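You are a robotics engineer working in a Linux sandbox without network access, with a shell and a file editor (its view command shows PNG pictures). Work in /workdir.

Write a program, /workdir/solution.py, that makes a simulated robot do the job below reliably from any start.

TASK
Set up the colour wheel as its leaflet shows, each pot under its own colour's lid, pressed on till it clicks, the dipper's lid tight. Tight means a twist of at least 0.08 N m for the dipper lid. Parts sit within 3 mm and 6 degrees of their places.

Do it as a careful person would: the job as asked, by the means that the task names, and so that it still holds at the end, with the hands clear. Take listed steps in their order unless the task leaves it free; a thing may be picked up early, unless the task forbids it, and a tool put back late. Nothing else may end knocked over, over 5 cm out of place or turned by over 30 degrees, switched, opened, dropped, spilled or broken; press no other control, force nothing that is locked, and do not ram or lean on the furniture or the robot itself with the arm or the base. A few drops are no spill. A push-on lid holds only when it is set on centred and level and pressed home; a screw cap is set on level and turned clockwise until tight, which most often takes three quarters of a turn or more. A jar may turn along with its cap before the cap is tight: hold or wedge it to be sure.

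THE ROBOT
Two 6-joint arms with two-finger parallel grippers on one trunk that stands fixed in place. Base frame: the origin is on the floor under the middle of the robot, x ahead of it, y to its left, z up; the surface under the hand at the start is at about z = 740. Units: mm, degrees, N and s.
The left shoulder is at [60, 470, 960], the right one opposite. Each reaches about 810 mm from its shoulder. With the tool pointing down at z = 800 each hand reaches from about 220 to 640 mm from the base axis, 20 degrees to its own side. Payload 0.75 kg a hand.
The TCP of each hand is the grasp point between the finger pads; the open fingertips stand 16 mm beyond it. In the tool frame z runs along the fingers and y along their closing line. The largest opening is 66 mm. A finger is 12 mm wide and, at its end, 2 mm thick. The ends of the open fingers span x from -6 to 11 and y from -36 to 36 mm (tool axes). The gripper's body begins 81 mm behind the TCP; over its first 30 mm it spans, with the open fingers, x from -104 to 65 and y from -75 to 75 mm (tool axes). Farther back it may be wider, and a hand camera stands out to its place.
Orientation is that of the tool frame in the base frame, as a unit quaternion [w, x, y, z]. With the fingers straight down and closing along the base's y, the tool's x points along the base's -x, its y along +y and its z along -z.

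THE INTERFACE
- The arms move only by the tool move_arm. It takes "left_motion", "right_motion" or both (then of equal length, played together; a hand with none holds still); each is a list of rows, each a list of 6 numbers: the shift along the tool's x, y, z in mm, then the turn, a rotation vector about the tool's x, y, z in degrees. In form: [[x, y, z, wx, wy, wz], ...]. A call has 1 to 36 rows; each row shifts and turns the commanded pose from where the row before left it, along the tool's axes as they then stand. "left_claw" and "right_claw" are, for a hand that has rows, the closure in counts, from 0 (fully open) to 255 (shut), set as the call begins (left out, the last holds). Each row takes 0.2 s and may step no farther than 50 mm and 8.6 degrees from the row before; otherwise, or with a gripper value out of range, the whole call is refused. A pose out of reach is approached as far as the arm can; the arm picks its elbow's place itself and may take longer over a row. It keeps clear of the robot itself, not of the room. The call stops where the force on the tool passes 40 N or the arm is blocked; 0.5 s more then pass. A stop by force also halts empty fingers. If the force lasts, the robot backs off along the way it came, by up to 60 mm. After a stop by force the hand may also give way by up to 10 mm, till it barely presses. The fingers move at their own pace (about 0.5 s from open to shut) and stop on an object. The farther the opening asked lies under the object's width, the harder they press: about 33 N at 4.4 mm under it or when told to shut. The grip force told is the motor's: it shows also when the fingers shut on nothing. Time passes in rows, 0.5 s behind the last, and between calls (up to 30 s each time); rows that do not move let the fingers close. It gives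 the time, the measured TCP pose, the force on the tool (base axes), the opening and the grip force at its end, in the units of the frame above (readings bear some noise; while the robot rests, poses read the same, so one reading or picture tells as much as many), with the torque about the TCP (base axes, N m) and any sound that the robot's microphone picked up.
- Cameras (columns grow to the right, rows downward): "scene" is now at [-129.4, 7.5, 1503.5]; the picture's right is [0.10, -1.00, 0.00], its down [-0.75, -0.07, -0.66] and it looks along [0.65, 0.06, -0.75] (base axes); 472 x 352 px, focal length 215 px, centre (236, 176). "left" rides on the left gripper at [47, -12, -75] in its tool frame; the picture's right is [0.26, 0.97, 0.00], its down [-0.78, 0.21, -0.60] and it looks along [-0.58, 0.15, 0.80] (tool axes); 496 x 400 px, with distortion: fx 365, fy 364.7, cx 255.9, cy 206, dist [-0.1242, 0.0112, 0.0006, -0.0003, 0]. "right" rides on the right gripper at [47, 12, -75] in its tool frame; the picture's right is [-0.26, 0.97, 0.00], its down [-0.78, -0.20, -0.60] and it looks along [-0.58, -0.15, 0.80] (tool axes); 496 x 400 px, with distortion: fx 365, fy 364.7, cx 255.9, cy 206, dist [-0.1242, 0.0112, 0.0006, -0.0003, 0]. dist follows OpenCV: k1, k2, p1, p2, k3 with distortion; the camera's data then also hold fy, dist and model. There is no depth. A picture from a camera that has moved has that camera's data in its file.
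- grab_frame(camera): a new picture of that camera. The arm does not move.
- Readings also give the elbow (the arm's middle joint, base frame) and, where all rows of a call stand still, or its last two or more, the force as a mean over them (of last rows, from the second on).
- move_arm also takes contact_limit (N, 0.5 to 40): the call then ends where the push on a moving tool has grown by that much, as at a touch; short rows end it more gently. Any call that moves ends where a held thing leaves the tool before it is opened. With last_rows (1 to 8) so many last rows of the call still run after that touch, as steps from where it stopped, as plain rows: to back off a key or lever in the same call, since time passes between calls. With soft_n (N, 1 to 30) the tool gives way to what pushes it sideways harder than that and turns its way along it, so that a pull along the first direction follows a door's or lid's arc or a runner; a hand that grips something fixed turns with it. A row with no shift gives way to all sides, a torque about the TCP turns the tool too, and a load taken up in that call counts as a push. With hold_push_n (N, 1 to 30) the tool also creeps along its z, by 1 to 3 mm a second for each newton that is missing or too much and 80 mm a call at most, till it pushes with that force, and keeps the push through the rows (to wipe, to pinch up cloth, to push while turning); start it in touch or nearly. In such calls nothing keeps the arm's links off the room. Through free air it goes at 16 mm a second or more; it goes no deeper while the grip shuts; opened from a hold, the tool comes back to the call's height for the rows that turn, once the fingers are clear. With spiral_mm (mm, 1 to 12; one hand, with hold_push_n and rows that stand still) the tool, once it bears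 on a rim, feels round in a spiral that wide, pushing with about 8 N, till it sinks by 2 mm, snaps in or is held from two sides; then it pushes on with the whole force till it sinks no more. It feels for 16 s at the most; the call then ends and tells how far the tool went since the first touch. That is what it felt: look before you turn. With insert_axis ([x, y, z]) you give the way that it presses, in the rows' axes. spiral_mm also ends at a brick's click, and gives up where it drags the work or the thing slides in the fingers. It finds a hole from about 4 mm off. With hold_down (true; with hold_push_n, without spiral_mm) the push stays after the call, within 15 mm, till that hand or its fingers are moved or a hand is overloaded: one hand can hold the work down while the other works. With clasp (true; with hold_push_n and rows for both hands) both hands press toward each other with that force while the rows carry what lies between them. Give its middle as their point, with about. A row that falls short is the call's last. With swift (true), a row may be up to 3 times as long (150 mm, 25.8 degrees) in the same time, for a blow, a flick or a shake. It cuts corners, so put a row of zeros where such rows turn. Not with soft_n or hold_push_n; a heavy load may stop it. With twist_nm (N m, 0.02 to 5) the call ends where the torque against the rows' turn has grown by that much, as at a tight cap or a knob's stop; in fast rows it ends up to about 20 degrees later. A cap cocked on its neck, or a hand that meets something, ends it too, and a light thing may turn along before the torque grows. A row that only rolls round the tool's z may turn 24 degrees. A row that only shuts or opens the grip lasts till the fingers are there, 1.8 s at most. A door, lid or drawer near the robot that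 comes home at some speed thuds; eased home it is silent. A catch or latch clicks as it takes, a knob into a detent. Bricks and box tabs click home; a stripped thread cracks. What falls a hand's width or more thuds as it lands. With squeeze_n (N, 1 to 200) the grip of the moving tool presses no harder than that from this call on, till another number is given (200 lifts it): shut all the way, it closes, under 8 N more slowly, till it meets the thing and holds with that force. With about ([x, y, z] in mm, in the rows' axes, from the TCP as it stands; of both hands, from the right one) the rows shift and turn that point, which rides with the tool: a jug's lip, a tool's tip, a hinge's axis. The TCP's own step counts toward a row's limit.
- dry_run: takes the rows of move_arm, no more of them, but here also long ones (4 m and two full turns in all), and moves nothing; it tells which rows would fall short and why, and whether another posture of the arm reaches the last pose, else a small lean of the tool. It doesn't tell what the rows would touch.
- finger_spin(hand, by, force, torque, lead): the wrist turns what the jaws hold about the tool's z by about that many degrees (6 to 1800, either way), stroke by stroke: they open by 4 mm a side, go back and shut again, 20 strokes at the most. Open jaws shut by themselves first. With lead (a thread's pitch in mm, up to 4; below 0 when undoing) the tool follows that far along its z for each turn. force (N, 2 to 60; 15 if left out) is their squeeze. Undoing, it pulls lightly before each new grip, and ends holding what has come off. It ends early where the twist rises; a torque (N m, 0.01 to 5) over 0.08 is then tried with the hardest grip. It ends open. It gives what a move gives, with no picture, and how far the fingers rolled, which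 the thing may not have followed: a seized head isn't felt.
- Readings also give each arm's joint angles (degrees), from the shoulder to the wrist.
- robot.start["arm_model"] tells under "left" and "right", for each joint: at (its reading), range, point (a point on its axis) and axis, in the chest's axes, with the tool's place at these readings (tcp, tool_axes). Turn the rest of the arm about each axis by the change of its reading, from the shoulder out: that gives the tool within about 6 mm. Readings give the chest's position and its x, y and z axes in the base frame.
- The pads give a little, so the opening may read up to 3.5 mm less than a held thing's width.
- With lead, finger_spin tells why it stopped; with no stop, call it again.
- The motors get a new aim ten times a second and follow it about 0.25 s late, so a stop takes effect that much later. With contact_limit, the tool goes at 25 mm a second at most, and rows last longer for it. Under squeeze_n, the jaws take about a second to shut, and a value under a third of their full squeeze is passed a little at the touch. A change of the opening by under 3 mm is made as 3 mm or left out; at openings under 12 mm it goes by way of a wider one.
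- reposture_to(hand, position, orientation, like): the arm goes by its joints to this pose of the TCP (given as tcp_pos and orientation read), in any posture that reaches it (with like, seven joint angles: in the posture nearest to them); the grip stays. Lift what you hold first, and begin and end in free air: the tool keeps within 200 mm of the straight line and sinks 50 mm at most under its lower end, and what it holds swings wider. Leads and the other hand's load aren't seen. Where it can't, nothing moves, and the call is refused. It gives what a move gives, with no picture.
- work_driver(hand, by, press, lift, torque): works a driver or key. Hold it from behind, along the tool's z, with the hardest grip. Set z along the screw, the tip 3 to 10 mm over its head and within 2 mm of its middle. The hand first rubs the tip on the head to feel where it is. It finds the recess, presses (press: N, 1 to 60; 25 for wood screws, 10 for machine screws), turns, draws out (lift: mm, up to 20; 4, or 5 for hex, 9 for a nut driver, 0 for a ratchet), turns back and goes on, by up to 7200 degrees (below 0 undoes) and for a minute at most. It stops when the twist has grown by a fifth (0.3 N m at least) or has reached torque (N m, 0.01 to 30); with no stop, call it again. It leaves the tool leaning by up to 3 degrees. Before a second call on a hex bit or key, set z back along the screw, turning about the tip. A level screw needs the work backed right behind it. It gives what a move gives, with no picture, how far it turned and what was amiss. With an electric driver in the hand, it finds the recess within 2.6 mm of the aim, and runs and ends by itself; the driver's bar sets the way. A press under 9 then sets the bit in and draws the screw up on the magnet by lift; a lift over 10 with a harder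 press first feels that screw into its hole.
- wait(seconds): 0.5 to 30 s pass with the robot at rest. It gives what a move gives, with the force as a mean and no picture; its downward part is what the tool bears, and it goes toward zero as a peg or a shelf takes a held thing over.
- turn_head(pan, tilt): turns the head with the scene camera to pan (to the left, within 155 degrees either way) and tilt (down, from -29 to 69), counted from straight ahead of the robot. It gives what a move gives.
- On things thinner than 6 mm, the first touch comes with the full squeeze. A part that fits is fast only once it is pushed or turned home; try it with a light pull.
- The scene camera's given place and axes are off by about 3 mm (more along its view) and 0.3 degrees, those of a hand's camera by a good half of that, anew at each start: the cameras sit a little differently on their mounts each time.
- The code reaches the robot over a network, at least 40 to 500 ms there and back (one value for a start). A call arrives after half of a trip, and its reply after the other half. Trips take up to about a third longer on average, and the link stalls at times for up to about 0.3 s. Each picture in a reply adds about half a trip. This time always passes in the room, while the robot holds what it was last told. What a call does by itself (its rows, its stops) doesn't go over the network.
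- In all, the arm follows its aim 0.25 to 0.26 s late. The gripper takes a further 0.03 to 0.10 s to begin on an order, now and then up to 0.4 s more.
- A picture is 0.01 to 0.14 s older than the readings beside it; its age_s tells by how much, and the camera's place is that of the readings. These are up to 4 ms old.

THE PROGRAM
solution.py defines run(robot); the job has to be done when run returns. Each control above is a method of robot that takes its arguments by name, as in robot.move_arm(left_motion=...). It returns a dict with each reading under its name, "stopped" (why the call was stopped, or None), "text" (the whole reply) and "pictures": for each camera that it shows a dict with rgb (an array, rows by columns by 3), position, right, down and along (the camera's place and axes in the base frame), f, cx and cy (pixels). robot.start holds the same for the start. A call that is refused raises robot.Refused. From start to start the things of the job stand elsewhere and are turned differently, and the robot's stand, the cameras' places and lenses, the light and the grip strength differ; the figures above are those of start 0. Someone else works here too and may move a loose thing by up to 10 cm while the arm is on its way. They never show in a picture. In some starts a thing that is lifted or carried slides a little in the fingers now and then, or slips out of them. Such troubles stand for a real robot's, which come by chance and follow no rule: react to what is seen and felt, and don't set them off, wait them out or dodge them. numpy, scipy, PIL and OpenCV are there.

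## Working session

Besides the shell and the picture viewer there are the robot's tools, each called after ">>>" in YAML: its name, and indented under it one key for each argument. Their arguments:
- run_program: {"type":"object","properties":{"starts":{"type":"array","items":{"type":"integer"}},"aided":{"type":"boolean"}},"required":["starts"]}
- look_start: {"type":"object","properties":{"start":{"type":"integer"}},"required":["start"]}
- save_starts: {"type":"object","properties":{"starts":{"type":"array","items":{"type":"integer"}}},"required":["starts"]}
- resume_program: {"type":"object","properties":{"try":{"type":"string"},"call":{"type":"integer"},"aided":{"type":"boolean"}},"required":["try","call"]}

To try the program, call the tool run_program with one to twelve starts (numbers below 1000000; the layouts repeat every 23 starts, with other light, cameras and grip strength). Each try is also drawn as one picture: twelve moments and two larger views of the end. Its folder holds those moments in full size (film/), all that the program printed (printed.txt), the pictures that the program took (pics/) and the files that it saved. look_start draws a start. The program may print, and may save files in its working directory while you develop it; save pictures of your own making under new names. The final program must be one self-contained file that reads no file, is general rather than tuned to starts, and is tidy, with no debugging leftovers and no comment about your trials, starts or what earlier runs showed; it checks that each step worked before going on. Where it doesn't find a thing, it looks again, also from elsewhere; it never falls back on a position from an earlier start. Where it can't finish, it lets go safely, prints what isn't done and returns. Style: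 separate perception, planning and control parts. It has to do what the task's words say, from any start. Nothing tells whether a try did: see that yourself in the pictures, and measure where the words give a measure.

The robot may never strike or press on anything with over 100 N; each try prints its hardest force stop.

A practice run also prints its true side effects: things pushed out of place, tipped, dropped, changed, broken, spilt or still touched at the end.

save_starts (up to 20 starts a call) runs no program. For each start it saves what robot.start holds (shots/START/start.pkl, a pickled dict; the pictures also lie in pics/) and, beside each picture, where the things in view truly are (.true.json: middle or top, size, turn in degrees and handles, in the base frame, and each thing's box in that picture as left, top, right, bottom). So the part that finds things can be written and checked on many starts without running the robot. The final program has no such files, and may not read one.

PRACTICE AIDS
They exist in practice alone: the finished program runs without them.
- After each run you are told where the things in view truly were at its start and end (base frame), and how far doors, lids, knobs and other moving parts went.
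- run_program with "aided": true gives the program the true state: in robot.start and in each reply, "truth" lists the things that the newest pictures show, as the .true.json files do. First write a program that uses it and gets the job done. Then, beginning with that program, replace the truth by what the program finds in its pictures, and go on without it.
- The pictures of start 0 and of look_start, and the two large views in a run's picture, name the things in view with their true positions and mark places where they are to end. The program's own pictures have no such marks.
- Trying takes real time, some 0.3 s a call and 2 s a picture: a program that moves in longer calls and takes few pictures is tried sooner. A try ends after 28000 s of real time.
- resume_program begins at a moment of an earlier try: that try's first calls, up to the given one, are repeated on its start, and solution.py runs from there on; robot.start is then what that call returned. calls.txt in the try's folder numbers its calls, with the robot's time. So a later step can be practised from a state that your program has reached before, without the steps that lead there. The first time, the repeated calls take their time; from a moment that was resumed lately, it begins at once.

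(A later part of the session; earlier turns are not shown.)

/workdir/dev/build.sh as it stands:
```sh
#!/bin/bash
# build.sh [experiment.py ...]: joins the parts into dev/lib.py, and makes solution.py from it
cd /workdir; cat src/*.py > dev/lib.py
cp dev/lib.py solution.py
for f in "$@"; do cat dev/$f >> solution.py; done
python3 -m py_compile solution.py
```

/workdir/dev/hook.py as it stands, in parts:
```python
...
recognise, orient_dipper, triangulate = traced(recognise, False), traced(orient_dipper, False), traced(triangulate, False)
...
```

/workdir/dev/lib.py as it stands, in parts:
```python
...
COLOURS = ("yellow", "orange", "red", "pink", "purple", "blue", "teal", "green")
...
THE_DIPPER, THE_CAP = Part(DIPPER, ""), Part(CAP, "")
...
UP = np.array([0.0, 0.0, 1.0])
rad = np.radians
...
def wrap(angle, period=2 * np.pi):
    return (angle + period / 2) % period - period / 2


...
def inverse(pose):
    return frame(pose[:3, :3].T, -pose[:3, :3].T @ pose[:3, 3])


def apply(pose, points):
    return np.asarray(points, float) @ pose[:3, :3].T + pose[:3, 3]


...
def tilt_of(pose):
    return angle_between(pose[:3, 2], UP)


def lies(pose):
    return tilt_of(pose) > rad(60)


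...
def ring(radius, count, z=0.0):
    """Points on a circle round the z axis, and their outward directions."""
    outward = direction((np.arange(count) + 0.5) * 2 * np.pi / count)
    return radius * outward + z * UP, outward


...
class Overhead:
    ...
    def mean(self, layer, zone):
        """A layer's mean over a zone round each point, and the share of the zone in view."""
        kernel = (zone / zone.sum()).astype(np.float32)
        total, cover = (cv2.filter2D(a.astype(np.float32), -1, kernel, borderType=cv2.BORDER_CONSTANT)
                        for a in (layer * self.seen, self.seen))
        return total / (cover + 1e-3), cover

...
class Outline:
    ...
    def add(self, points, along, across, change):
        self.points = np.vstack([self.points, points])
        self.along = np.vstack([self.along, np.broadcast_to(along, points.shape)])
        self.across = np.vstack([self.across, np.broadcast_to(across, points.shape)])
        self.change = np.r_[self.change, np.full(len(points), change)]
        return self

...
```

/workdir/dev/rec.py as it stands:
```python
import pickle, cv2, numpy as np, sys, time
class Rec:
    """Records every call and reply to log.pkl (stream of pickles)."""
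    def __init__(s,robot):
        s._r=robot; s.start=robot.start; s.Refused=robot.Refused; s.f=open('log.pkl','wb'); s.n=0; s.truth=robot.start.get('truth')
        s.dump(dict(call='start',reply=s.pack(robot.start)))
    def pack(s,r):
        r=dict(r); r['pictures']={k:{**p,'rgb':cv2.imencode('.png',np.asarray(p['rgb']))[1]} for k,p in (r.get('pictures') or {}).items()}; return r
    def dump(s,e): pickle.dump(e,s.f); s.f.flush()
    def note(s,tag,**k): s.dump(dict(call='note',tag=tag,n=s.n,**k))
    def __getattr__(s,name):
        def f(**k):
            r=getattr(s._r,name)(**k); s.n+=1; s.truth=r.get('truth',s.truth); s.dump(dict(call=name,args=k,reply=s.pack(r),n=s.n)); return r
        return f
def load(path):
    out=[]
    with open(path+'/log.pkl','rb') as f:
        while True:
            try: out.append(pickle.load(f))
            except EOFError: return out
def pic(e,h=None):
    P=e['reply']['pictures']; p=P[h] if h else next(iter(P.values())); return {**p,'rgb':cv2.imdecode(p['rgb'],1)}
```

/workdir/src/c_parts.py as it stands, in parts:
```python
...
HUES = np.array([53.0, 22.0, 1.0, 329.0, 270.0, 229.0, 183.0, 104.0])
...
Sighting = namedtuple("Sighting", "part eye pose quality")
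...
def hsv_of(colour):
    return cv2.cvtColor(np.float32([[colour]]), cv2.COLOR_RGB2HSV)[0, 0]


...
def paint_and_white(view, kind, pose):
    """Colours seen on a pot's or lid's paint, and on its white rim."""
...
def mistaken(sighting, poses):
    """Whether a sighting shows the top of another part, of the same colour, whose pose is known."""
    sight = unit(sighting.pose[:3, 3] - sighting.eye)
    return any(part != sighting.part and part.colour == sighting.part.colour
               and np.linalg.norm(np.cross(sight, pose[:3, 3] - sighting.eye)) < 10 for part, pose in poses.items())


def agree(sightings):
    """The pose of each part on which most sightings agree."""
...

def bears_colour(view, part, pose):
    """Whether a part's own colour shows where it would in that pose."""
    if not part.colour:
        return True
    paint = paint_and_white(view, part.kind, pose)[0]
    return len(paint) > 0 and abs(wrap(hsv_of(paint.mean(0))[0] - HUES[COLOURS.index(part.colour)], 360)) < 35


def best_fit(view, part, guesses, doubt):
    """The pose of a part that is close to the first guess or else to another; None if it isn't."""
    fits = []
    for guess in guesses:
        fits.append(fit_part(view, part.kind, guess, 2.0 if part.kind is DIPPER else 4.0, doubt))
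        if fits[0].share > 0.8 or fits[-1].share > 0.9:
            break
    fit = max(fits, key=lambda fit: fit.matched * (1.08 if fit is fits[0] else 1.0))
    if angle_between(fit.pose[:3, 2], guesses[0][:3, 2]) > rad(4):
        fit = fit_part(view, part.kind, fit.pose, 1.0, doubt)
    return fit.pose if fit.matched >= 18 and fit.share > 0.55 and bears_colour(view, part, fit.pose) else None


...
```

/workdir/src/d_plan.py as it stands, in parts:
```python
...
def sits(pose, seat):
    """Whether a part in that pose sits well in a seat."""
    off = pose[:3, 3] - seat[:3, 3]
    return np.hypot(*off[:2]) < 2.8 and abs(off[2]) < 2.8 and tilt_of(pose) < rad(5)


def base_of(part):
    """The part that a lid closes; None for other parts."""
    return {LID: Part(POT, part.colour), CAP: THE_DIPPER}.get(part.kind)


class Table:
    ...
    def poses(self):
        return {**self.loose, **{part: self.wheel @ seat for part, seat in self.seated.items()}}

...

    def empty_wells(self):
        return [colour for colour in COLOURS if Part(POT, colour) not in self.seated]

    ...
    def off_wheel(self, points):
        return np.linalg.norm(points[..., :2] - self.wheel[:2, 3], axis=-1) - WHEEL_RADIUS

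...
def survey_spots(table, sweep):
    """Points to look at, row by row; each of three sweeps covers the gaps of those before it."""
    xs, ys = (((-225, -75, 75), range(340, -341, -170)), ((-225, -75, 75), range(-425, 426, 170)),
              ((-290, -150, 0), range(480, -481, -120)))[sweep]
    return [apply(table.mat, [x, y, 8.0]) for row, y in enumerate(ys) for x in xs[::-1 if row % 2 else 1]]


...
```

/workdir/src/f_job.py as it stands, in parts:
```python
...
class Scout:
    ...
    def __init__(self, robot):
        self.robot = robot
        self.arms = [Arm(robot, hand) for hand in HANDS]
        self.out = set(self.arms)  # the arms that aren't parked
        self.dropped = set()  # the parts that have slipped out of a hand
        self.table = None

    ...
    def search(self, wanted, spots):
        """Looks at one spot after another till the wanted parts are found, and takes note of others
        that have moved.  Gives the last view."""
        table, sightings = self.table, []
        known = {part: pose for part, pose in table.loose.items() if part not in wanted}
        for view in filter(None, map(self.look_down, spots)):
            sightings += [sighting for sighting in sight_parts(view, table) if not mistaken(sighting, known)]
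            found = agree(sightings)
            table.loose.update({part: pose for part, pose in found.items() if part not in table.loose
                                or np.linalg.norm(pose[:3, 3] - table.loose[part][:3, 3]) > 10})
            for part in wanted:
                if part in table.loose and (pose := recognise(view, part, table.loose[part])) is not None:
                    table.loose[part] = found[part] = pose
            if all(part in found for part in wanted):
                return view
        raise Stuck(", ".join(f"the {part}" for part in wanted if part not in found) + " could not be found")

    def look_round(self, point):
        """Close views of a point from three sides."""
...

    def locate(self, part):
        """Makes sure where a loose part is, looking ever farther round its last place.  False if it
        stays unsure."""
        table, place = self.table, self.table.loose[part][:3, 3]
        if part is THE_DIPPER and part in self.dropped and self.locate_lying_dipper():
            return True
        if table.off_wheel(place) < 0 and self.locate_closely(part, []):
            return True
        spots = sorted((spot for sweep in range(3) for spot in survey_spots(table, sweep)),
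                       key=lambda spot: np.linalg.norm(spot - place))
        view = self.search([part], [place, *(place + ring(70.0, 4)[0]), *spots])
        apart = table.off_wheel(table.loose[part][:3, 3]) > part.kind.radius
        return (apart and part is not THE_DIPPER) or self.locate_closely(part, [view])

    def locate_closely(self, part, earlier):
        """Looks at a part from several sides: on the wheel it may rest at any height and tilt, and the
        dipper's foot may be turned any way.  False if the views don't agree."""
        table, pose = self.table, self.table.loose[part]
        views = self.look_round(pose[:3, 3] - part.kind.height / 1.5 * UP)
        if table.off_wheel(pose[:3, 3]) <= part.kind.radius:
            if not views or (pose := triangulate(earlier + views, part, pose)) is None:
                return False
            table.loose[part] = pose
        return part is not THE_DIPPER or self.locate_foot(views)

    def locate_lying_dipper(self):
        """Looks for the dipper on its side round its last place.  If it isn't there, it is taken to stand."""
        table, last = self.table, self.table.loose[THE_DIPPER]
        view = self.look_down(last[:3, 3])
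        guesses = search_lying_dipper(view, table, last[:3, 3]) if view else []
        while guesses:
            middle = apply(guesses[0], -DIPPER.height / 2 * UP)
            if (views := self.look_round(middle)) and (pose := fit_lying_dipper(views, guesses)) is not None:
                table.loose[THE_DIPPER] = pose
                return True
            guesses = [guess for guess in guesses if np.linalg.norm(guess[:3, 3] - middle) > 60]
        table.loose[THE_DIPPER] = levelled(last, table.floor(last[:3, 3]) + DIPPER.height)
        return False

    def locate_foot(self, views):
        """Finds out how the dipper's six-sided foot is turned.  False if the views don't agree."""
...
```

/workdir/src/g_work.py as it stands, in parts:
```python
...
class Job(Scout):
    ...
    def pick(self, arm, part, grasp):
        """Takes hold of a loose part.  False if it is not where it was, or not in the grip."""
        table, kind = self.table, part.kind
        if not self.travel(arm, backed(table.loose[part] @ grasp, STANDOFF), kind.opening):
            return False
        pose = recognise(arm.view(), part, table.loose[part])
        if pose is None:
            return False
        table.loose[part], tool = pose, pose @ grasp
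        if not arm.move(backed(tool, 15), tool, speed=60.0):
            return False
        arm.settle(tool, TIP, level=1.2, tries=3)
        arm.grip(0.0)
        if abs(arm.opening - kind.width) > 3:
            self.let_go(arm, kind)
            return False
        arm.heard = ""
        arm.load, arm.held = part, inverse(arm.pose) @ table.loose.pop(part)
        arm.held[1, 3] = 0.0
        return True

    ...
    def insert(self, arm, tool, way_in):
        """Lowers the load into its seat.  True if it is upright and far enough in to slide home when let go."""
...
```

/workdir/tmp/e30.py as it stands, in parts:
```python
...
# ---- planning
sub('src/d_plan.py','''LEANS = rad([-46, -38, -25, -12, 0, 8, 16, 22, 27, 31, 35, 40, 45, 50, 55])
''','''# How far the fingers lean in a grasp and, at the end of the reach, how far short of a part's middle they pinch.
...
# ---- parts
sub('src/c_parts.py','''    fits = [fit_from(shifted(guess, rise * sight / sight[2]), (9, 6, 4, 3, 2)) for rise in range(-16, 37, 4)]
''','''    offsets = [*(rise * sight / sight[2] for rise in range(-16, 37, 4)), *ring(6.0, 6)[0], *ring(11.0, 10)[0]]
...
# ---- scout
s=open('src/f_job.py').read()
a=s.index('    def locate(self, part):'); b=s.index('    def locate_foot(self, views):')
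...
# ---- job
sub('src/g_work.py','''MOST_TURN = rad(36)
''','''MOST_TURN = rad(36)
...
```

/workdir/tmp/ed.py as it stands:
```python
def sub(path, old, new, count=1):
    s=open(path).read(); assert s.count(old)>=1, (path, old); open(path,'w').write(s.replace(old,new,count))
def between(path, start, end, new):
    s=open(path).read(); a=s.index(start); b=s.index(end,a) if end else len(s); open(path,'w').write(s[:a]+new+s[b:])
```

```bash
cd /workdir && python3 - <<'E'
import sys; sys.path.insert(0,'tmp')
from ed import *
between('src/c_parts.py','def bears_colour(','def best_fit(','''def bears_colour(view, part, pose):
    """Whether a part's own colour shows where it would in that pose, as it is or in the light on its rim."""
    if not part.colour:
        return True
    paint, white = paint_and_white(view, part.kind, pose)
    hues = [hsv_of(paint.mean(0) / light)[0] for light in (1.0, white.max(0, initial=1.0))] if len(paint) else []
    return any(abs(wrap(hue - HUES[COLOURS.index(part.colour)], 360)) < 35 for hue in hues)


''')
sub('src/f_job.py','''                if part in table.loose and (pose := recognise(view, part, table.loose[part])) is not None:
                    table.loose[part] = found[part] = pose
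''','''                pose = recognise(view, part, table.loose[part]) if part in table.loose else None
                if pose is not None and not mistaken(Sighting(part, view.eye, pose, 1.0), table.poses()):
                    table.loose[part] = found[part] = pose
''')
between('src/f_job.py','    def locate(self, part):','    def locate_lying_dipper(','''    def locate(self, part):
        """Makes sure where a loose part is, looking ever farther round its last place.  False if it
        stays unsure."""
        table, place = self.table, self.table.loose[part][:3, 3]
        if part is THE_DIPPER and part in self.dropped and self.locate_lying_dipper():
            return True
        if table.off_wheel(place) < 0 and self.locate_closely(part, []):
            return True
        spots = sorted((spot for sweep in range(3) for spot in survey_spots(table, sweep)),
                       key=lambda spot: np.linalg.norm(spot - place))
        view = self.search([part], [place, *(place + ring(70.0, 4)[0]), *spots])
        apart = table.off_wheel(table.loose[part][:3, 3]) > part.kind.radius
        if apart and part is not THE_DIPPER and part not in self.missed:
            return True
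        return self.locate_closely(part, [view]) or (apart and part is not THE_DIPPER)

    def locate_closely(self, part, earlier):
        """Looks at a part from several sides: on the wheel or on another part it may rest at any height
        and tilt, and the dipper's foot may be turned any way.  False if the views don't agree."""
        table, guess = self.table, self.table.loose[part]
        views = self.look_round(guess[:3, 3] - part.kind.height / 1.5 * UP)
        on_wheel = table.off_wheel(guess[:3, 3]) <= part.kind.radius
        if on_wheel or (part in self.missed and tilt_of(guess) < rad(4)):
            pose = triangulate(earlier + views, part, guess) if views else None
            if pose is None or table.is_bare_base(part, pose):
                return False
            table.loose[part] = pose if on_wheel or not sits(pose, guess) else guess
        return part is not THE_DIPPER or self.locate_foot(views)

''')
sub('src/f_job.py','''        self.table = None''','''        self.missed = set()  # the parts that a hand didn't find as expected when it came to take them
        self.table = None''')
sub('src/g_work.py','''        if pose is None:
            return False
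        table.loose[part], tool''','''        if pose is None:
            self.missed.add(part)
            return False
        self.missed.discard(part)
        table.loose[part], tool''')
sub('src/d_plan.py','''    def empty_wells(self):''','''    def is_bare_base(self, lid, pose):
        """Whether what was taken for a lid in that pose is only the top of the part that it is to close."""
        if base_of(lid) not in self.seated:
            return False
        off = apply(inverse(self.wheel @ self.seated[base_of(lid)]), pose[:3, 3])
        return np.hypot(*off[:2]) < 6 and off[2] < 1.5

    def empty_wells(self):''')
E
dev/build.sh hook.py; sed -n '/^def mistaken/,/^def agree/p' src/c_parts.py
```

```text
def mistaken(sighting, poses):
    """Whether a sighting shows the top of another part, of the same colour, whose pose is known."""
    sight = unit(sighting.pose[:3, 3] - sighting.eye)
    return any(part != sighting.part and part.colour == sighting.part.colour
               and np.linalg.norm(np.cross(sight, pose[:3, 3] - sighting.eye)) < 10 for part, pose in poses.items())


def agree(sightings):
```

```bash
cd /workdir && python3 - <<'E'
import sys; sys.path.insert(0,'tmp')
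from ed import *
sub('src/f_job.py','''        apart = table.off_wheel(table.loose[part][:3, 3]) > part.kind.radius
        if apart and part is not THE_DIPPER and part not in self.missed:
            return True
        return self.locate_closely(part, [view]) or (apart and part is not THE_DIPPER)
''','''        if part is THE_DIPPER or table.off_wheel(table.loose[part][:3, 3]) <= part.kind.radius:
            return self.locate_closely(part, [view])
        if part in self.missed and not lies(table.loose[part]):
            self.locate_closely(part, [view])
        return True
''')
sub('src/f_job.py','''        if on_wheel or (part in self.missed and tilt_of(guess) < rad(4)):''','''        if on_wheel or part is not THE_DIPPER:''')
E
dev/build.sh hook.py
```

```text
(no output)
```

>>> run_program:
  starts: [57,42,27,32,35,37,38,39,40,44,31,43]

```text
start 57: the program ran to its end; ended at 1111 s after 725 calls; force stops 0; side effects: none; picture: runs/033_start57/film.png
truly, at the start (base frame, mm): colour wheel disc middle [510.0, -40.0, 760.0], turned -90.0 degrees; yellow paint pot middle [430.0, 212.0, 769.0], turned -128.0 degrees; orange paint pot middle [653.0, -22.0, 769.0], turned -75.0 degrees; red paint pot middle [344.0, 249.0, 757.0], turned 178.0 degrees; pink paint pot middle [630.0, 95.0, 769.0], turned -126.0 degrees; purple paint pot middle [367.0, 130.0, 755.0], turned 90.0 degrees; blue paint pot middle [421.0, 274.0, 769.0], turned 4.0 degrees; teal paint pot middle [367.0, -150.0, 757.0], turned 37.0 degrees; green paint pot middle [460.0, 342.0, 769.0], turned 162.0 degrees; water dipper middle [633.0, 292.0, 777.0], turned -105.0 degrees; yellow pot lid middle [342.0, -361.0, 745.0], turned -26.0 degrees; orange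 pot lid middle [457.0, -406.0, 757.0], turned -20.0 degrees; red pot lid middle [664.0, -212.0, 757.0], turned -57.0 degrees; pink pot lid middle [433.0, -190.0, 757.0], turned -90.0 degrees; purple pot lid middle [592.0, -219.0, 757.0], turned -144.0 degrees; blue pot lid middle [433.0, -256.0, 757.0], turned -90.0 degrees
truly, at the end (base frame, mm): colour wheel disc middle [510.0, -39.0, 760.0], turned -90.0 degrees; yellow paint pot middle [578.0, -39.0, 774.0], turned 141.0 degrees; orange paint pot middle [559.0, -86.0, 774.0], turned -11.0 degrees; red paint pot middle [511.0, -107.0, 774.0], turned 139.0 degrees; pink paint pot middle [462.0, -87.0, 774.0], turned -178.0 degrees; purple paint pot middle [367.0, 130.0, 755.0], turned 90.0 degrees; blue paint pot middle [421.0, 274.0, 769.0], turned 4.0 degrees; green paint pot middle [558.0, 10.0, 774.0], turned 171.0 degrees; water dipper middle [510.0, -39.0, 782.0], turned -151.0 degrees; yellow pot lid middle [342.0, -361.0, 745.0], turned -26.0 degrees; orange pot lid middle [457.0, -406.0, 757.0], turned -20.0 degrees; pink pot lid middle [433.0, -190.0, 757.0], turned -90.0 degrees; blue pot lid middle [433.0, -256.0, 757.0], turned -90.0 degrees; teal pot lid middle [501.0, -256.0, 757.0], turned -90.0 degrees; green pot lid middle [501.0, -190.0, 757.0], turned -90.0 degrees; dipper lid middle [510.0, -39.0, 805.0], turned -54.0 degrees
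Stopped: the teal pot could not be found.
Not done: teal pot, blue pot, purple pot, green lid, teal lid, blue lid, purple lid, pink lid, red lid, orange lid, yellow lid
calls 725 cpu 45

start 42: the program ran to its end; ended at 1592 s after 923 calls; force stops 0; side effects: none; picture: runs/033_start42/film.png
truly, at the start (base frame, mm): colour wheel disc middle [518.0, -23.0, 760.0], turned -91.0 degrees; yellow paint pot middle [480.0, 344.0, 769.0], turned -98.0 degrees; orange paint pot middle [564.0, 180.0, 769.0], turned 20.0 degrees; red paint pot middle [485.0, 144.0, 769.0], turned 170.0 degrees; pink paint pot middle [635.0, 173.0, 769.0], turned -127.0 degrees; purple paint pot middle [422.0, 118.0, 769.0], turned -71.0 degrees; blue paint pot middle [508.0, 203.0, 769.0], turned 79.0 degrees; teal paint pot middle [360.0, 223.0, 757.0], turned 109.0 degrees; green paint pot middle [369.0, 151.0, 757.0], turned 15.0 degrees; water dipper middle [617.0, 288.0, 777.0], turned -25.0 degrees; yellow pot lid middle [453.0, -340.0, 757.0], turned -91.0 degrees; orange pot lid middle [461.0, -402.0, 757.0], turned 159.0 degrees; red pot lid middle [660.0, -160.0, 757.0], turned 114.0 degrees; pink pot lid middle [326.0, -196.0, 745.0], turned 168.0 degrees; purple pot lid middle [653.0, -238.0, 757.0], turned 38.0 degrees; blue pot lid middle [436.0, -175.0, 757.0], turned 77.0 degrees
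truly, at the end (base frame, mm): colour wheel disc middle [519.0, -22.0, 760.0], turned -91.0 degrees; yellow paint pot middle [588.0, -23.0, 774.0], turned 169.0 degrees; orange paint pot middle [567.0, -71.0, 774.0], turned -18.0 degrees; red paint pot middle [518.0, -90.0, 774.0], turned 127.0 degrees; pink paint pot middle [470.0, -69.0, 774.0], turned -127.0 degrees; purple paint pot middle [452.0, -21.0, 774.0], turned -91.0 degrees; blue paint pot middle [472.0, 27.0, 774.0], turned 58.0 degrees; teal paint pot middle [521.0, 45.0, 774.0], turned 139.0 degrees; green paint pot middle [569.0, 24.0, 774.0], turned 52.0 degrees; water dipper middle [519.0, -22.0, 782.0], turned -31.0 degrees; yellow pot lid middle [588.0, -23.0, 790.0], turned 19.0 degrees; orange pot lid middle [567.0, -71.0, 790.0], turned -131.0 degrees; red pot lid middle [518.0, -90.0, 790.0], turned 102.0 degrees; pink pot lid middle [470.0, -69.0, 790.0], turned 168.0 degrees; purple pot lid middle [452.0, -21.0, 790.0], turned 67.0 degrees; blue pot lid middle [472.0, 27.0, 790.0], turned 116.0 degrees
calls 923 cpu 41

start 27: the program ran to its end; ended at 1307 s after 817 calls; force stops 0; side effects: none; picture: runs/033_start27/film.png
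truly, at the start (base frame, mm): colour wheel disc middle [510.0, -40.0, 760.0], turned -90.0 degrees; yellow paint pot middle [373.0, 274.0, 757.0], turned 58.0 degrees; orange paint pot middle [593.0, 152.0, 769.0], turned 15.0 degrees; red paint pot middle [424.0, 301.0, 769.0], turned 94.0 degrees; pink paint pot middle [661.0, 135.0, 769.0], turned 121.0 degrees; purple paint pot middle [354.0, 207.0, 757.0], turned -168.0 degrees; blue paint pot middle [343.0, 143.0, 755.0], turned 99.0 degrees; teal paint pot middle [485.0, 288.0, 769.0], turned 73.0 degrees; green paint pot middle [482.0, 215.0, 769.0], turned 111.0 degrees; water dipper middle [651.0, 225.0, 777.0], turned -70.0 degrees; yellow pot lid middle [428.0, -385.0, 757.0], turned -17.0 degrees; orange pot lid middle [287.0, -273.0, 745.0], turned -92.0 degrees; red pot lid middle [630.0, -248.0, 757.0], turned 114.0 degrees; pink pot lid middle [328.0, -113.0, 745.0], turned -60.0 degrees; purple pot lid middle [567.0, -246.0, 757.0], turned 46.0 degrees; blue pot lid middle [301.0, -172.0, 745.0], turned -163.0 degrees
truly, at the end (base frame, mm): colour wheel disc middle [510.0, -39.0, 760.0], turned -90.0 degrees; orange paint pot middle [558.0, -88.0, 774.0], turned -6.0 degrees; red paint pot middle [510.0, -107.0, 774.0], turned 83.0 degrees; pink paint pot middle [462.0, -87.0, 774.0], turned 111.0 degrees; purple paint pot middle [443.0, -39.0, 774.0], turned -147.0 degrees; blue paint pot middle [463.0, 9.0, 774.0], turned 96.0 degrees; teal paint pot middle [510.0, 28.0, 774.0], turned 52.0 degrees; green paint pot middle [558.0, 9.0, 774.0], turned 122.0 degrees; water dipper middle [510.0, -39.0, 782.0], turned -89.0 degrees; yellow pot lid middle [578.0, -39.0, 790.0], turned 92.0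 degrees; orange pot lid middle [558.0, -88.0, 790.0], turned -172.0 degrees; red pot lid middle [510.0, -107.0, 790.0], turned 124.0 degrees; pink pot lid middle [462.0, -87.0, 790.0], turned -50.0 degrees; purple pot lid middle [443.0, -39.0, 790.0], turned 75.0 degrees; blue pot lid middle [463.0, 9.0, 790.0], turned -114.0 degrees; teal pot lid middle [510.0, 28.0, 790.0], turned -19.0 degrees
calls 817 cpu 33

start 32: the program ran to its end; ended at 1538 s after 878 calls; force stops 0; side effects: none; picture: runs/033_start32/film.png
truly, at the start (base frame, mm): colour wheel disc middle [520.0, -35.0, 760.0], turned -89.0 degrees; yellow paint pot middle [353.0, 125.0, 755.0], turned 87.0 degrees; orange paint pot middle [660.0, 31.0, 769.0], turned 68.0 degrees; red paint pot middle [491.0, 176.0, 769.0], turned -89.0 degrees; pink paint pot middle [625.0, 149.0, 769.0], turned 175.0 degrees; purple paint pot middle [343.0, 169.0, 757.0], turned 14.0 degrees; blue paint pot middle [348.0, 238.0, 755.0], turned 88.0 degrees; teal paint pot middle [421.0, 173.0, 769.0], turned 89.0 degrees; green paint pot middle [365.0, 330.0, 755.0], turned -92.0 degrees; water dipper middle [538.0, 299.0, 777.0], turned -2.0 degrees; yellow pot lid middle [489.0, -369.0, 757.0], turned -58.0 degrees; orange pot lid middle [316.0, -297.0, 745.0], turned 74.0 degrees; red pot lid middle [628.0, -251.0, 757.0], turned 160.0 degrees; pink pot lid middle [338.0, -113.0, 745.0], turned -61.0 degrees; purple pot lid middle [562.0, -196.0, 757.0], turned 138.0 degrees; blue pot lid middle [429.0, -234.0, 757.0], turned 83.0 degrees
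truly, at the end (base frame, mm): colour wheel disc middle [518.0, -36.0, 760.0], turned -90.0 degrees; yellow paint pot middle [587.0, -35.0, 774.0], turned 123.0 degrees; orange paint pot middle [567.0, -84.0, 774.0], turned -44.0 degrees; pink paint pot middle [471.0, -84.0, 774.0], turned 168.0 degrees; purple paint pot middle [450.0, -36.0, 774.0], turned -36.0 degrees; blue paint pot middle [470.0, 12.0, 774.0], turned 152.0 degrees; teal paint pot middle [518.0, 32.0, 774.0], turned 88.0 degrees; green paint pot middle [566.0, 13.0, 774.0], turned -119.0 degrees; water dipper middle [518.0, -36.0, 782.0], turned -91.0 degrees; orange pot lid middle [567.0, -84.0, 790.0], turned 174.0 degrees; red pot lid middle [518.0, -104.0, 790.0], turned 175.0 degrees; pink pot lid middle [471.0, -84.0, 790.0], turned -60.0 degrees; purple pot lid middle [450.0, -36.0, 790.0], turned 158.0 degrees; blue pot lid middle [470.0, 12.0, 790.0], turned 114.0 degrees; teal pot lid middle [518.0, 32.0, 790.0], turned 160.0 degrees; green pot lid middle [566.0, 13.0, 790.0], turned 145.0 degrees
calls 878 cpu 47

start 35: the program ran to its end; ended at 1352 s after 745 calls; force stops 0; side effects: none; picture: runs/033_start35/film.png
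truly, at the start (base frame, mm): colour wheel disc middle [518.0, -140.0, 760.0], turned -91.0 degrees; yellow paint pot middle [417.0, 204.0, 769.0], turned -29.0 degrees; orange paint pot middle [582.0, 76.0, 769.0], turned 145.0 degrees; red paint pot middle [344.0, 48.0, 757.0], turned 93.0 degrees; pink paint pot middle [655.0, -188.0, 769.0], turned 99.0 degrees; purple paint pot middle [358.0, -216.0, 757.0], turned -125.0 degrees; blue paint pot middle [501.0, 87.0, 769.0], turned -21.0 degrees; teal paint pot middle [479.0, 3.0, 769.0], turned -156.0 degrees; green paint pot middle [354.0, 103.0, 757.0], turned -132.0 degrees; water dipper middle [539.0, 238.0, 777.0], turned 121.0 degrees; yellow pot lid middle [459.0, -513.0, 757.0], turned -15.0 degrees; orange pot lid middle [278.0, -377.0, 745.0], turned 125.0 degrees; red pot lid middle [672.0, -290.0, 757.0], turned -167.0 degrees; pink pot lid middle [407.0, -293.0, 757.0], turned 177.0 degrees; purple pot lid middle [561.0, -347.0, 757.0], turned -58.0 degrees; blue pot lid middle [346.0, -310.0, 745.0], turned -23.0 degrees
truly, at the end (base frame, mm): colour wheel disc middle [518.0, -140.0, 760.0], turned -91.0 degrees; yellow paint pot middle [585.0, -141.0, 774.0], turned -80.0 degrees; orange paint pot middle [564.0, -189.0, 774.0], turned 54.0 degrees; red paint pot middle [516.0, -208.0, 774.0], turned 62.0 degrees; pink paint pot middle [469.0, -187.0, 774.0], turned 119.0 degrees; purple paint pot middle [450.0, -139.0, 774.0], turned -148.0 degrees; blue paint pot middle [471.0, -90.0, 774.0], turned -93.0 degrees; teal paint pot middle [519.0, -72.0, 774.0], turned -148.0 degrees; green paint pot middle [567.0, -92.0, 774.0], turned -173.0 degrees; water dipper middle [518.0, -139.0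, 782.0], turned 29.0 degrees; yellow pot lid middle [585.0, -141.0, 790.0], turned -27.0 degrees; red pot lid middle [516.0, -208.0, 790.0], turned -169.0 degrees; pink pot lid middle [469.0, -187.0, 790.0], turned -165.0 degrees; purple pot lid middle [450.0, -139.0, 790.0], turned -31.0 degrees; blue pot lid middle [471.0, -90.0, 790.0], turned -5.0 degrees; teal pot lid middle [519.0, -72.0, 790.0], turned -82.0 degrees
calls 745 cpu 33

start 37: the program ran to its end; ended at 1252 s after 813 calls; force stops 0; side effects: none; picture: runs/033_start37/film.png
truly, at the start (base frame, mm): colour wheel disc middle [510.0, 60.0, 760.0], turned -90.0 degrees; yellow paint pot middle [349.0, 236.0, 755.0], turned -88.0 degrees; orange paint pot middle [628.0, 266.0, 769.0], turned 82.0 degrees; red paint pot middle [509.0, 330.0, 769.0], turned -93.0 degrees; pink paint pot middle [665.0, 184.0, 769.0], turned -49.0 degrees; purple paint pot middle [359.0, -29.0, 757.0], turned -164.0 degrees; blue paint pot middle [444.0, 421.0, 769.0], turned -95.0 degrees; teal paint pot middle [376.0, 183.0, 757.0], turned -5.0 degrees; green paint pot middle [500.0, 386.0, 769.0], turned -34.0 degrees; water dipper middle [594.0, 356.0, 777.0], turned 25.0 degrees; yellow pot lid middle [491.0, -285.0, 757.0], turned -115.0 degrees; orange pot lid middle [281.0, -240.0, 745.0], turned -97.0 degrees; red pot lid middle [641.0, -115.0, 757.0], turned 139.0 degrees; pink pot lid middle [433.0, -90.0, 757.0], turned -90.0 degrees; purple pot lid middle [569.0, -90.0, 757.0], turned -90.0 degrees; blue pot lid middle [407.0, -146.0, 757.0], turned -13.0 degrees
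truly, at the end (base frame, mm): colour wheel disc middle [511.0, 59.0, 760.0], turned -90.0 degrees; yellow paint pot middle [579.0, 59.0, 774.0], turned -88.0 degrees; orange paint pot middle [559.0, 11.0, 774.0], turned 42.0 degrees; red paint pot middle [511.0, -9.0, 774.0], turned -163.0 degrees; water dipper middle [511.0, 59.0, 782.0], turned -32.0 degrees; yellow pot lid middle [579.0, 59.0, 790.0], turned -65.0 degrees; orange pot lid middle [559.0, 11.0, 790.0], turned 34.0 degrees; red pot lid middle [511.0, -9.0, 790.0], turned 128.0 degrees; pink pot lid middle [463.0, 12.0, 790.0], turned -79.0 degrees; purple pot lid middle [443.0, 59.0, 790.0], turned -71.0 degrees; blue pot lid middle [463.0, 107.0, 790.0], turned 28.0 degrees; teal pot lid middle [511.0, 127.0, 790.0], turned 108.0 degrees; green pot lid middle [559.0, 107.0, 790.0], turned -60.0 degrees; dipper lid middle [511.0, 59.0, 805.0], turned 27.0 degrees
calls 813 cpu 35

start 38: the program ran to its end; ended at 1174 s after 755 calls; force stops 0; side effects: none; picture: runs/033_start38/film.png
truly, at the start (base frame, mm): colour wheel disc middle [510.0, 10.0, 760.0], turned -90.0 degrees; yellow paint pot middle [337.0, 257.0, 757.0], turned 135.0 degrees; orange paint pot middle [640.0, 154.0, 769.0], turned 148.0 degrees; red paint pot middle [504.0, 270.0, 769.0], turned 81.0 degrees; pink paint pot middle [632.0, 207.0, 769.0], turned 76.0 degrees; purple paint pot middle [357.0, -63.0, 757.0], turned -107.0 degrees; blue paint pot middle [487.0, 199.0, 769.0], turned 53.0 degrees; teal paint pot middle [349.0, 335.0, 757.0], turned -131.0 degrees; green paint pot middle [376.0, 161.0, 757.0], turned 165.0 degrees; water dipper middle [571.0, 385.0, 777.0], turned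 -34.0 degrees; yellow pot lid middle [448.0, -343.0, 757.0], turned -156.0 degrees; orange pot lid middle [500.0, -364.0, 757.0], turned -178.0 degrees; red pot lid middle [569.0, -206.0, 757.0], turned -90.0 degrees; pink pot lid middle [413.0, -121.0, 757.0], turned -3.0 degrees; purple pot lid middle [599.0, -149.0, 757.0], turned 139.0 degrees; blue pot lid middle [433.0, -206.0, 757.0], turned -90.0 degrees
truly, at the end (base frame, mm): colour wheel disc middle [511.0, 10.0, 760.0], turned -90.0 degrees; yellow paint pot middle [579.0, 9.0, 774.0], turned 30.0 degrees; red paint pot middle [511.0, -58.0, 774.0], turned 19.0 degrees; pink paint pot middle [463.0, -38.0, 774.0], turned 56.0 degrees; purple paint pot middle [443.0, 9.0, 774.0], turned -100.0 degrees; blue paint pot middle [463.0, 58.0, 774.0], turned 32.0 degrees; teal paint pot middle [511.0, 77.0, 774.0], turned -151.0 degrees; green paint pot middle [559.0, 57.0, 774.0], turned 124.0 degrees; water dipper middle [511.0, 10.0, 782.0], turned -91.0 degrees; yellow pot lid middle [579.0, 9.0, 790.0], turned 113.0 degrees; orange pot lid middle [559.0, -39.0, 790.0], turned 171.0 degrees; red pot lid middle [511.0, -58.0, 790.0], turned -91.0 degrees; pink pot lid middle [463.0, -38.0, 790.0], turned -4.0 degrees; purple pot lid middle [443.0, 9.0, 790.0], turned 158.0 degrees; blue pot lid middle [463.0, 58.0, 790.0], turned -112.0 degrees; teal pot lid middle [511.0, 77.0, 790.0], turned -29.0 degrees
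calls 755 cpu 34

start 39: the program ran to its end; ended at 1217 s after 826 calls; force stops 0; side effects: none; picture: runs/033_start39/film.png
truly, at the start (base frame, mm): colour wheel disc middle [510.0, 60.0, 760.0], turned -90.0 degrees; yellow paint pot middle [374.0, 309.0, 757.0], turned 71.0 degrees; orange paint pot middle [641.0, 270.0, 769.0], turned -74.0 degrees; red paint pot middle [363.0, 256.0, 757.0], turned -99.0 degrees; pink paint pot middle [663.0, 133.0, 769.0], turned -122.0 degrees; purple paint pot middle [411.0, 414.0, 769.0], turned -158.0 degrees; blue paint pot middle [505.0, 241.0, 769.0], turned 3.0 degrees; teal paint pot middle [464.0, 388.0, 769.0], turned 90.0 degrees; green paint pot middle [494.0, 288.0, 769.0], turned 171.0 degrees; water dipper middle [617.0, 377.0, 777.0], turned 18.0 degrees; yellow pot lid middle [354.0, -189.0, 745.0], turned 166.0 degrees; orange pot lid middle [318.0, -279.0, 745.0], turned 170.0 degrees; red pot lid middle [621.0, -98.0, 757.0], turned 29.0 degrees; pink pot lid middle [487.0, -93.0, 757.0], turned -155.0 degrees; purple pot lid middle [546.0, -106.0, 757.0], turned 164.0 degrees; blue pot lid middle [318.0, -19.0, 745.0], turned 111.0 degrees
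truly, at the end (base frame, mm): colour wheel disc middle [509.0, 61.0, 760.0], turned -90.0 degrees; yellow paint pot middle [578.0, 61.0, 774.0], turned -9.0 degrees; orange paint pot middle [557.0, 12.0, 774.0], turned -85.0 degrees; red paint pot middle [509.0, -7.0, 774.0], turned 151.0 degrees; pink paint pot middle [461.0, 13.0, 774.0], turned -133.0 degrees; purple paint pot middle [441.0, 61.0, 774.0], turned 161.0 degrees; water dipper middle [509.0, 60.0, 782.0], turned -32.0 degrees; yellow pot lid middle [354.0, -189.0, 745.0], turned 166.0 degrees; orange pot lid middle [318.0, -279.0, 745.0], turned 170.0 degrees; red pot lid middle [621.0, -98.0, 757.0], turned 29.0 degrees; pink pot lid middle [487.0, -93.0, 757.0], turned -155.0 degrees; purple pot lid middle [556.0, -13.0, 786.0], turned 146.0 degrees; blue pot lid middle [462.0, 109.0, 790.0], turned 139.0 degrees; teal pot lid middle [509.0, 129.0, 790.0], turned -61.0 degrees; green pot lid middle [558.0, 108.0, 790.0], turned -178.0 degrees; dipper lid middle [509.0, 60.0, 805.0], turned 38.0 degrees
Stopped: the purple lid could not be found.
Not done: purple lid, pink lid, red lid, orange lid, yellow lid
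calls 826 cpu 48

start 40: the program ran to its end; ended at 1471 s after 916 calls; force stops 0; side effects: none; picture: runs/033_start40/film.png
truly, at the start (base frame, mm): colour wheel disc middle [510.0, -40.0, 760.0], turned -90.0 degrees; yellow paint pot middle [475.0, 188.0, 769.0], turned -15.0 degrees; orange paint pot middle [592.0, 145.0, 769.0], turned 88.0 degrees; red paint pot middle [471.0, 313.0, 769.0], turned -103.0 degrees; pink paint pot middle [646.0, 127.0, 769.0], turned 58.0 degrees; purple paint pot middle [373.0, 160.0, 757.0], turned -139.0 degrees; blue paint pot middle [399.0, 290.0, 769.0], turned 161.0 degrees; teal paint pot middle [471.0, 92.0, 769.0], turned 168.0 degrees; green paint pot middle [398.0, 231.0, 769.0], turned 167.0 degrees; water dipper middle [609.0, 297.0, 777.0], turned -28.0 degrees; yellow pot lid middle [442.0, -262.0, 757.0], turned -64.0 degrees; orange pot lid middle [454.0, -344.0, 757.0], turned 68.0 degrees; red pot lid middle [667.0, -176.0, 757.0], turned -161.0 degrees; pink pot lid middle [433.0, -190.0, 757.0], turned -90.0 degrees; purple pot lid middle [664.0, -70.0, 757.0], turned 140.0 degrees; blue pot lid middle [351.0, -186.0, 745.0], turned -95.0 degrees
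truly, at the end (base frame, mm): colour wheel disc middle [511.0, -40.0, 760.0], turned -90.0 degrees; yellow paint pot middle [579.0, -40.0, 774.0], turned -96.0 degrees; orange paint pot middle [559.0, -88.0, 774.0], turned 68.0 degrees; red paint pot middle [511.0, -108.0, 774.0], turned -159.0 degrees; pink paint pot middle [463.0, -87.0, 774.0], turned 48.0 degrees; purple paint pot middle [442.0, -40.0, 774.0], turned 171.0 degrees; blue paint pot middle [463.0, 9.0, 774.0], turned 111.0 degrees; teal paint pot middle [511.0, 28.0, 774.0], turned 170.0 degrees; green paint pot middle [559.0, 8.0, 774.0], turned 86.0 degrees; water dipper middle [510.0, -40.0, 782.0], turned -150.0 degrees; yellow pot lid middle [579.0, -40.0, 790.0], turned -135.0 degrees; orange pot lid middle [559.0, -88.0, 790.0], turned 57.0 degrees; red pot lid middle [511.0, -108.0, 790.0], turned -171.0 degrees; pink pot lid middle [463.0, -87.0, 790.0], turned -78.0 degrees; purple pot lid middle [442.0, -40.0, 790.0], turned -151.0 degrees; blue pot lid middle [463.0, 9.0, 790.0], turned -114.0 degrees
calls 916 cpu 52

start 44: the program ran to its end; ended at 1247 s after 841 calls; force stops 0; side effects: none; picture: runs/033_start44/film.png
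truly, at the start (base frame, mm): colour wheel disc middle [517.0, 40.0, 760.0], turned -91.0 degrees; yellow paint pot middle [471.0, 227.0, 769.0], turned -148.0 degrees; orange paint pot middle [669.0, 68.0, 769.0], turned 70.0 degrees; red paint pot middle [409.0, 274.0, 769.0], turned 81.0 degrees; pink paint pot middle [661.0, 185.0, 769.0], turned -146.0 degrees; purple paint pot middle [359.0, 351.0, 755.0], turned 90.0 degrees; blue paint pot middle [460.0, 378.0, 769.0], turned -95.0 degrees; teal paint pot middle [335.0, 297.0, 757.0], turned 26.0 degrees; green paint pot middle [443.0, 323.0, 769.0], turned -91.0 degrees; water dipper middle [546.0, 395.0, 777.0], turned -58.0 degrees; yellow pot lid middle [393.0, -220.0, 753.0], turned -81.0 degrees; orange pot lid middle [479.0, -315.0, 757.0], turned -130.0 degrees; red pot lid middle [608.0, -164.0, 757.0], turned -11.0 degrees; pink pot lid middle [274.0, -48.0, 745.0], turned -121.0 degrees; purple pot lid middle [666.0, -95.0, 757.0], turned 84.0 degrees; blue pot lid middle [364.0, -21.0, 745.0], turned -19.0 degrees
truly, at the end (base frame, mm): colour wheel disc middle [519.0, 39.0, 760.0], turned -91.0 degrees; yellow paint pot middle [587.0, 38.0, 774.0], turned -102.0 degrees; orange paint pot middle [567.0, -10.0, 774.0], turned -40.0 degrees; water dipper middle [519.0, 39.0, 782.0], turned -93.0 degrees; yellow pot lid middle [587.0, 38.0, 790.0], turned -80.0 degrees; orange pot lid middle [567.0, -10.0, 790.0], turned 169.0 degrees; red pot lid middle [518.0, -29.0, 790.0], turned -11.0 degrees; pink pot lid middle [471.0, -8.0, 790.0], turned -159.0 degrees; purple pot lid middle [451.0, 39.0, 790.0], turned 173.0 degrees; blue pot lid middle [472.0, 87.0, 790.0], turned -1.0 degrees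; teal pot lid middle [520.0, 107.0, 790.0], turned -28.0 degrees; green pot lid middle [568.0, 87.0, 790.0], turned -29.0 degrees; dipper lid middle [519.0, 39.0, 805.0], turned 14.0 degrees
calls 841 cpu 38

start 31: the program ran to its end; ended at 1256 s after 906 calls; force stops 0; side effects: none; picture: runs/033_start31/film.png
truly, at the start (base frame, mm): colour wheel disc middle [510.0, -90.0, 760.0], turned -90.0 degrees; yellow paint pot middle [507.0, 279.0, 769.0], turned -69.0 degrees; orange paint pot middle [565.0, 101.0, 769.0], turned 111.0 degrees; red paint pot middle [460.0, 150.0, 769.0], turned 178.0 degrees; pink paint pot middle [619.0, 66.0, 769.0], turned 127.0 degrees; purple paint pot middle [368.0, 56.0, 755.0], turned -89.0 degrees; blue paint pot middle [380.0, 131.0, 757.0], turned -145.0 degrees; teal paint pot middle [368.0, 229.0, 757.0], turned -4.0 degrees; green paint pot middle [488.0, 80.0, 769.0], turned 160.0 degrees; water dipper middle [610.0, 186.0, 777.0], turned 36.0 degrees; yellow pot lid middle [321.0, -366.0, 745.0], turned 23.0 degrees; orange pot lid middle [384.0, -439.0, 752.0], turned 14.0 degrees; red pot lid middle [587.0, -257.0, 757.0], turned -14.0 degrees; pink pot lid middle [497.0, -299.0, 757.0], turned -5.0 degrees; purple pot lid middle [643.0, -233.0, 757.0], turned 126.0 degrees; blue pot lid middle [397.0, -263.0, 757.0], turned -10.0 degrees
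truly, at the end (base frame, mm): colour wheel disc middle [511.0, -89.0, 760.0], turned -90.0 degrees; yellow paint pot middle [578.0, -89.0, 774.0], turned -141.0 degrees; orange paint pot middle [559.0, -137.0, 774.0], turned 80.0 degrees; red paint pot middle [510.0, -157.0, 774.0], turned 160.0 degrees; pink paint pot middle [462.0, -137.0, 774.0], turned 67.0 degrees; purple paint pot middle [442.0, -90.0, 774.0], turned -30.0 degrees; blue paint pot middle [463.0, -41.0, 774.0], turned -115.0 degrees; teal paint pot middle [511.0, -21.0, 774.0], turned -104.0 degrees; green paint pot middle [559.0, -42.0, 774.0], turned 109.0 degrees; water dipper middle [510.0, -89.0, 782.0], turned -30.0 degrees; yellow pot lid middle [578.0, -89.0, 790.0], turned -69.0 degrees; orange pot lid middle [559.0, -137.0, 790.0], turned 112.0 degrees; red pot lid middle [510.0, -157.0, 790.0], turned -4.0 degrees; pink pot lid middle [462.0, -137.0, 790.0], turned 25.0 degrees; purple pot lid middle [442.0, -90.0, 790.0], turned 155.0 degrees; blue pot lid middle [463.0, -41.0, 790.0], turned -1.0 degrees
calls 906 cpu 46

start 43: the program ran to its end; ended at 1163 s after 803 calls; force stops 0; side effects: none; picture: runs/033_start43/film.png
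truly, at the start (base frame, mm): colour wheel disc middle [510.0, -140.0, 760.0], turned -90.0 degrees; yellow paint pot middle [488.0, 9.0, 769.0], turned 6.0 degrees; orange paint pot middle [662.0, -29.0, 769.0], turned -25.0 degrees; red paint pot middle [488.0, 88.0, 769.0], turned 122.0 degrees; pink paint pot middle [645.0, -108.0, 769.0], turned 112.0 degrees; purple paint pot middle [406.0, 56.0, 769.0], turned -179.0 degrees; blue paint pot middle [431.0, 155.0, 769.0], turned 88.0 degrees; teal paint pot middle [374.0, 112.0, 757.0], turned 43.0 degrees; green paint pot middle [352.0, 219.0, 755.0], turned -92.0 degrees; water dipper middle [558.0, 200.0, 777.0], turned -179.0 degrees; yellow pot lid middle [463.0, -415.0, 757.0], turned -109.0 degrees; orange pot lid middle [334.0, -450.0, 745.0], turned -133.0 degrees; red pot lid middle [655.0, -300.0, 757.0], turned 158.0 degrees; pink pot lid middle [274.0, -206.0, 745.0], turned -125.0 degrees; purple pot lid middle [573.0, -320.0, 757.0], turned -133.0 degrees; blue pot lid middle [433.0, -356.0, 757.0], turned -90.0 degrees
truly, at the end (base frame, mm): colour wheel disc middle [510.0, -140.0, 760.0], turned -90.0 degrees; yellow paint pot middle [579.0, -139.0, 774.0], turned -14.0 degrees; orange paint pot middle [558.0, -188.0, 774.0], turned -170.0 degrees; red paint pot middle [510.0, -208.0, 774.0], turned 81.0 degrees; pink paint pot middle [463.0, -187.0, 774.0], turned 81.0 degrees; purple paint pot middle [443.0, -139.0, 774.0], turned -179.0 degrees; blue paint pot middle [463.0, -91.0, 774.0], turned 19.0 degrees; teal paint pot middle [510.0, -72.0, 774.0], turned 43.0 degrees; green paint pot middle [559.0, -91.0, 774.0], turned -38.0 degrees; water dipper middle [510.0, -139.0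, 782.0], turned 152.0 degrees; yellow pot lid middle [579.0, -139.0, 790.0], turned -48.0 degrees; orange pot lid middle [558.0, -188.0, 790.0], turned -144.0 degrees; red pot lid middle [510.0, -208.0, 790.0], turned 168.0 degrees; pink pot lid middle [463.0, -187.0, 790.0], turned 176.0 degrees; purple pot lid middle [443.0, -139.0, 790.0], turned -112.0 degrees; blue pot lid middle [463.0, -91.0, 790.0], turned -61.0 degrees
calls 803 cpu 38
```

```bash
cd /workdir && python3 tmp/sum.py -b runs/033_* | grep -E "^033|NO|SLIP|CRASH|TRI|DRAG|ROOM|FIND|!" | sed 's/low [-0-9.]* //g; s/note //g' | cut -c1-250; grep -c "< install" runs/033_*/trace.txt | tr '\n' ' '
```

```text
033_start27 325 yellow pot: P(6.8,L,0,via) P(2.8,R,27) 
643 purple lid: P(0.0,R,8) PICK-NO P(0.0,R,8)   
033_start31 80 dipper: LOCATE_FOOT-NO LOCATE_CLOSELY-NO LOCATE-NO P(4.0,L,16,via) SLIP LOCATE_LYING_DIPPER-NO P(4.1,L,16,via) LOCATE_LYING_DIPPER-NO P(0.0,R,16) 
033_start32 80 dipper: P(4.2,L,27) FIND_WHEEL TRI 
332 yellow pot: P(inf,None,None) MAKE_ROOM P(6.7,L,-75,via) P(4.0,L,0,via) P(4.0,L,0,via) P(6.7,L,-90,via) P(17.0,L,50,via) P(4.6,R,27) SEAT-NO SLIP P(5.6,R,27) WIG 2.33 INSERT-NO 
445 green pot: P(6.6,L,-90,via) P(15.6,L,50,via) P(3.3,L,27) PICK-NO TRI P(3.2,L,27) 
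033_start35 311 yellow pot: P(4.0,L,8,via) P(0.0,R,16) 
033_start37 310 yellow pot: P(6.6,L,-90,via) P(14.3,L,55,via) P(1.4,L,22) WIG 1.39 
033_start38 258 orange pot: P(7.1,L,27,via) P(1.5,R,22) WIG 2.11 INSERT-NO 
403 blue pot: P(0.0,L,8) PICK-NO TRI P(0.0,L,8) 
033_start39 80 dipper: P(0.0,L,16) SLIP LOCATE_LYING_DIPPER-NO P(0.0,L,16) 
137 dipper lid: P(4.1,R,16,via) PICK-NO P(4.0,R,16,via) P(0.0,L,16) WIG 0.71 sF sF sF sF sF sT 
268 red pot: P(3.1,L,22) PICK-NO TRI P(3.6,L,22) WIG 1.61 
590 purple lid: P(0.8,R,22) SLIP TRI LOCATE_CLOSELY-NO
033_start40 101 dipper: P(3.6,L,27) FIND_WHEEL TRI-NO LOCATE_CLOSELY-NO TRI LOCATE_FOOT-NO LOCATE_CLOSELY-NO LOCATE-NO INSPECT-NO TRI-NO LOCATE_CLOSELY-NO TRI LOCATE_FOOT-NO LOCATE_CLOSELY-NO LOCATE-NO TRI-NO LOCATE_CLOSELY-NO TRI-NO LOCATE_CLOSELY-N
373 red pot: P(4.0,L,0,via) P(0.0,R,8) FIND_WHEEL TRI INSPECT-NO TRI P(0.1,R,16) WIG 0.35 
033_start42 98 dipper: P(3.1,L,27) WIG 10.15 INSERT-NO FIND_WHEEL TRI-NO LOCATE_CLOSELY-NO TRI INSPECT-NO TRI P(0.7,R,22) 
285 pink pot: P(4.2,L,27) FIND_WHEEL TRI INSPECT-NO TRI P(0.1,R,16) 
033_start43 336 yellow pot: P(0.4,R,22) 
652 pink lid: P(0.1,R,0) WIG 3.21 INSERT-NO   
033_start44 311 yellow pot: P(4.8,L,27) WIG 5.81 INSERT-NO 
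493 green lid: P(4.5,R,8,via) P(0.5,L,22) PICK-NO P(0.6,L,22)   
033_start57 99 dipper: P(3.6,L,27) FIND_WHEEL TRI 
228 pink pot: P(6.4,L,31) PICK-NO TRI P(4.1,L,16,via) P(0.0,R,8) WIG -0.67 
385 yellow pot: P(9.3,L,0,via) P(5.3,R,27) CHECK_SEAT-NO FIND_WHEEL CHECK_SEAT-NO WIG 7.92 INSERT-NO CHECK_SEAT-NO FIND_WHEEL SEAT-NO P(5.9,R,31) WIG -0.22 
510 teal pot: P(4.3,R,8,via) SLIP !thud 
runs/033_start27/trace.txt:18 runs/033_start31/trace.txt:18 runs/033_start32/trace.txt:18 runs/033_start35/trace.txt:18 runs/033_start37/trace.txt:18 runs/033_start38/trace.txt:18 runs/033_start39/trace.txt:13 runs/033_start40/trace.txt:18 runs/033_start42/trace.txt:18 runs/033_start43/trace.txt:18 runs/033_start44/trace.txt:18 runs/033_start57/trace.txt:7 
```

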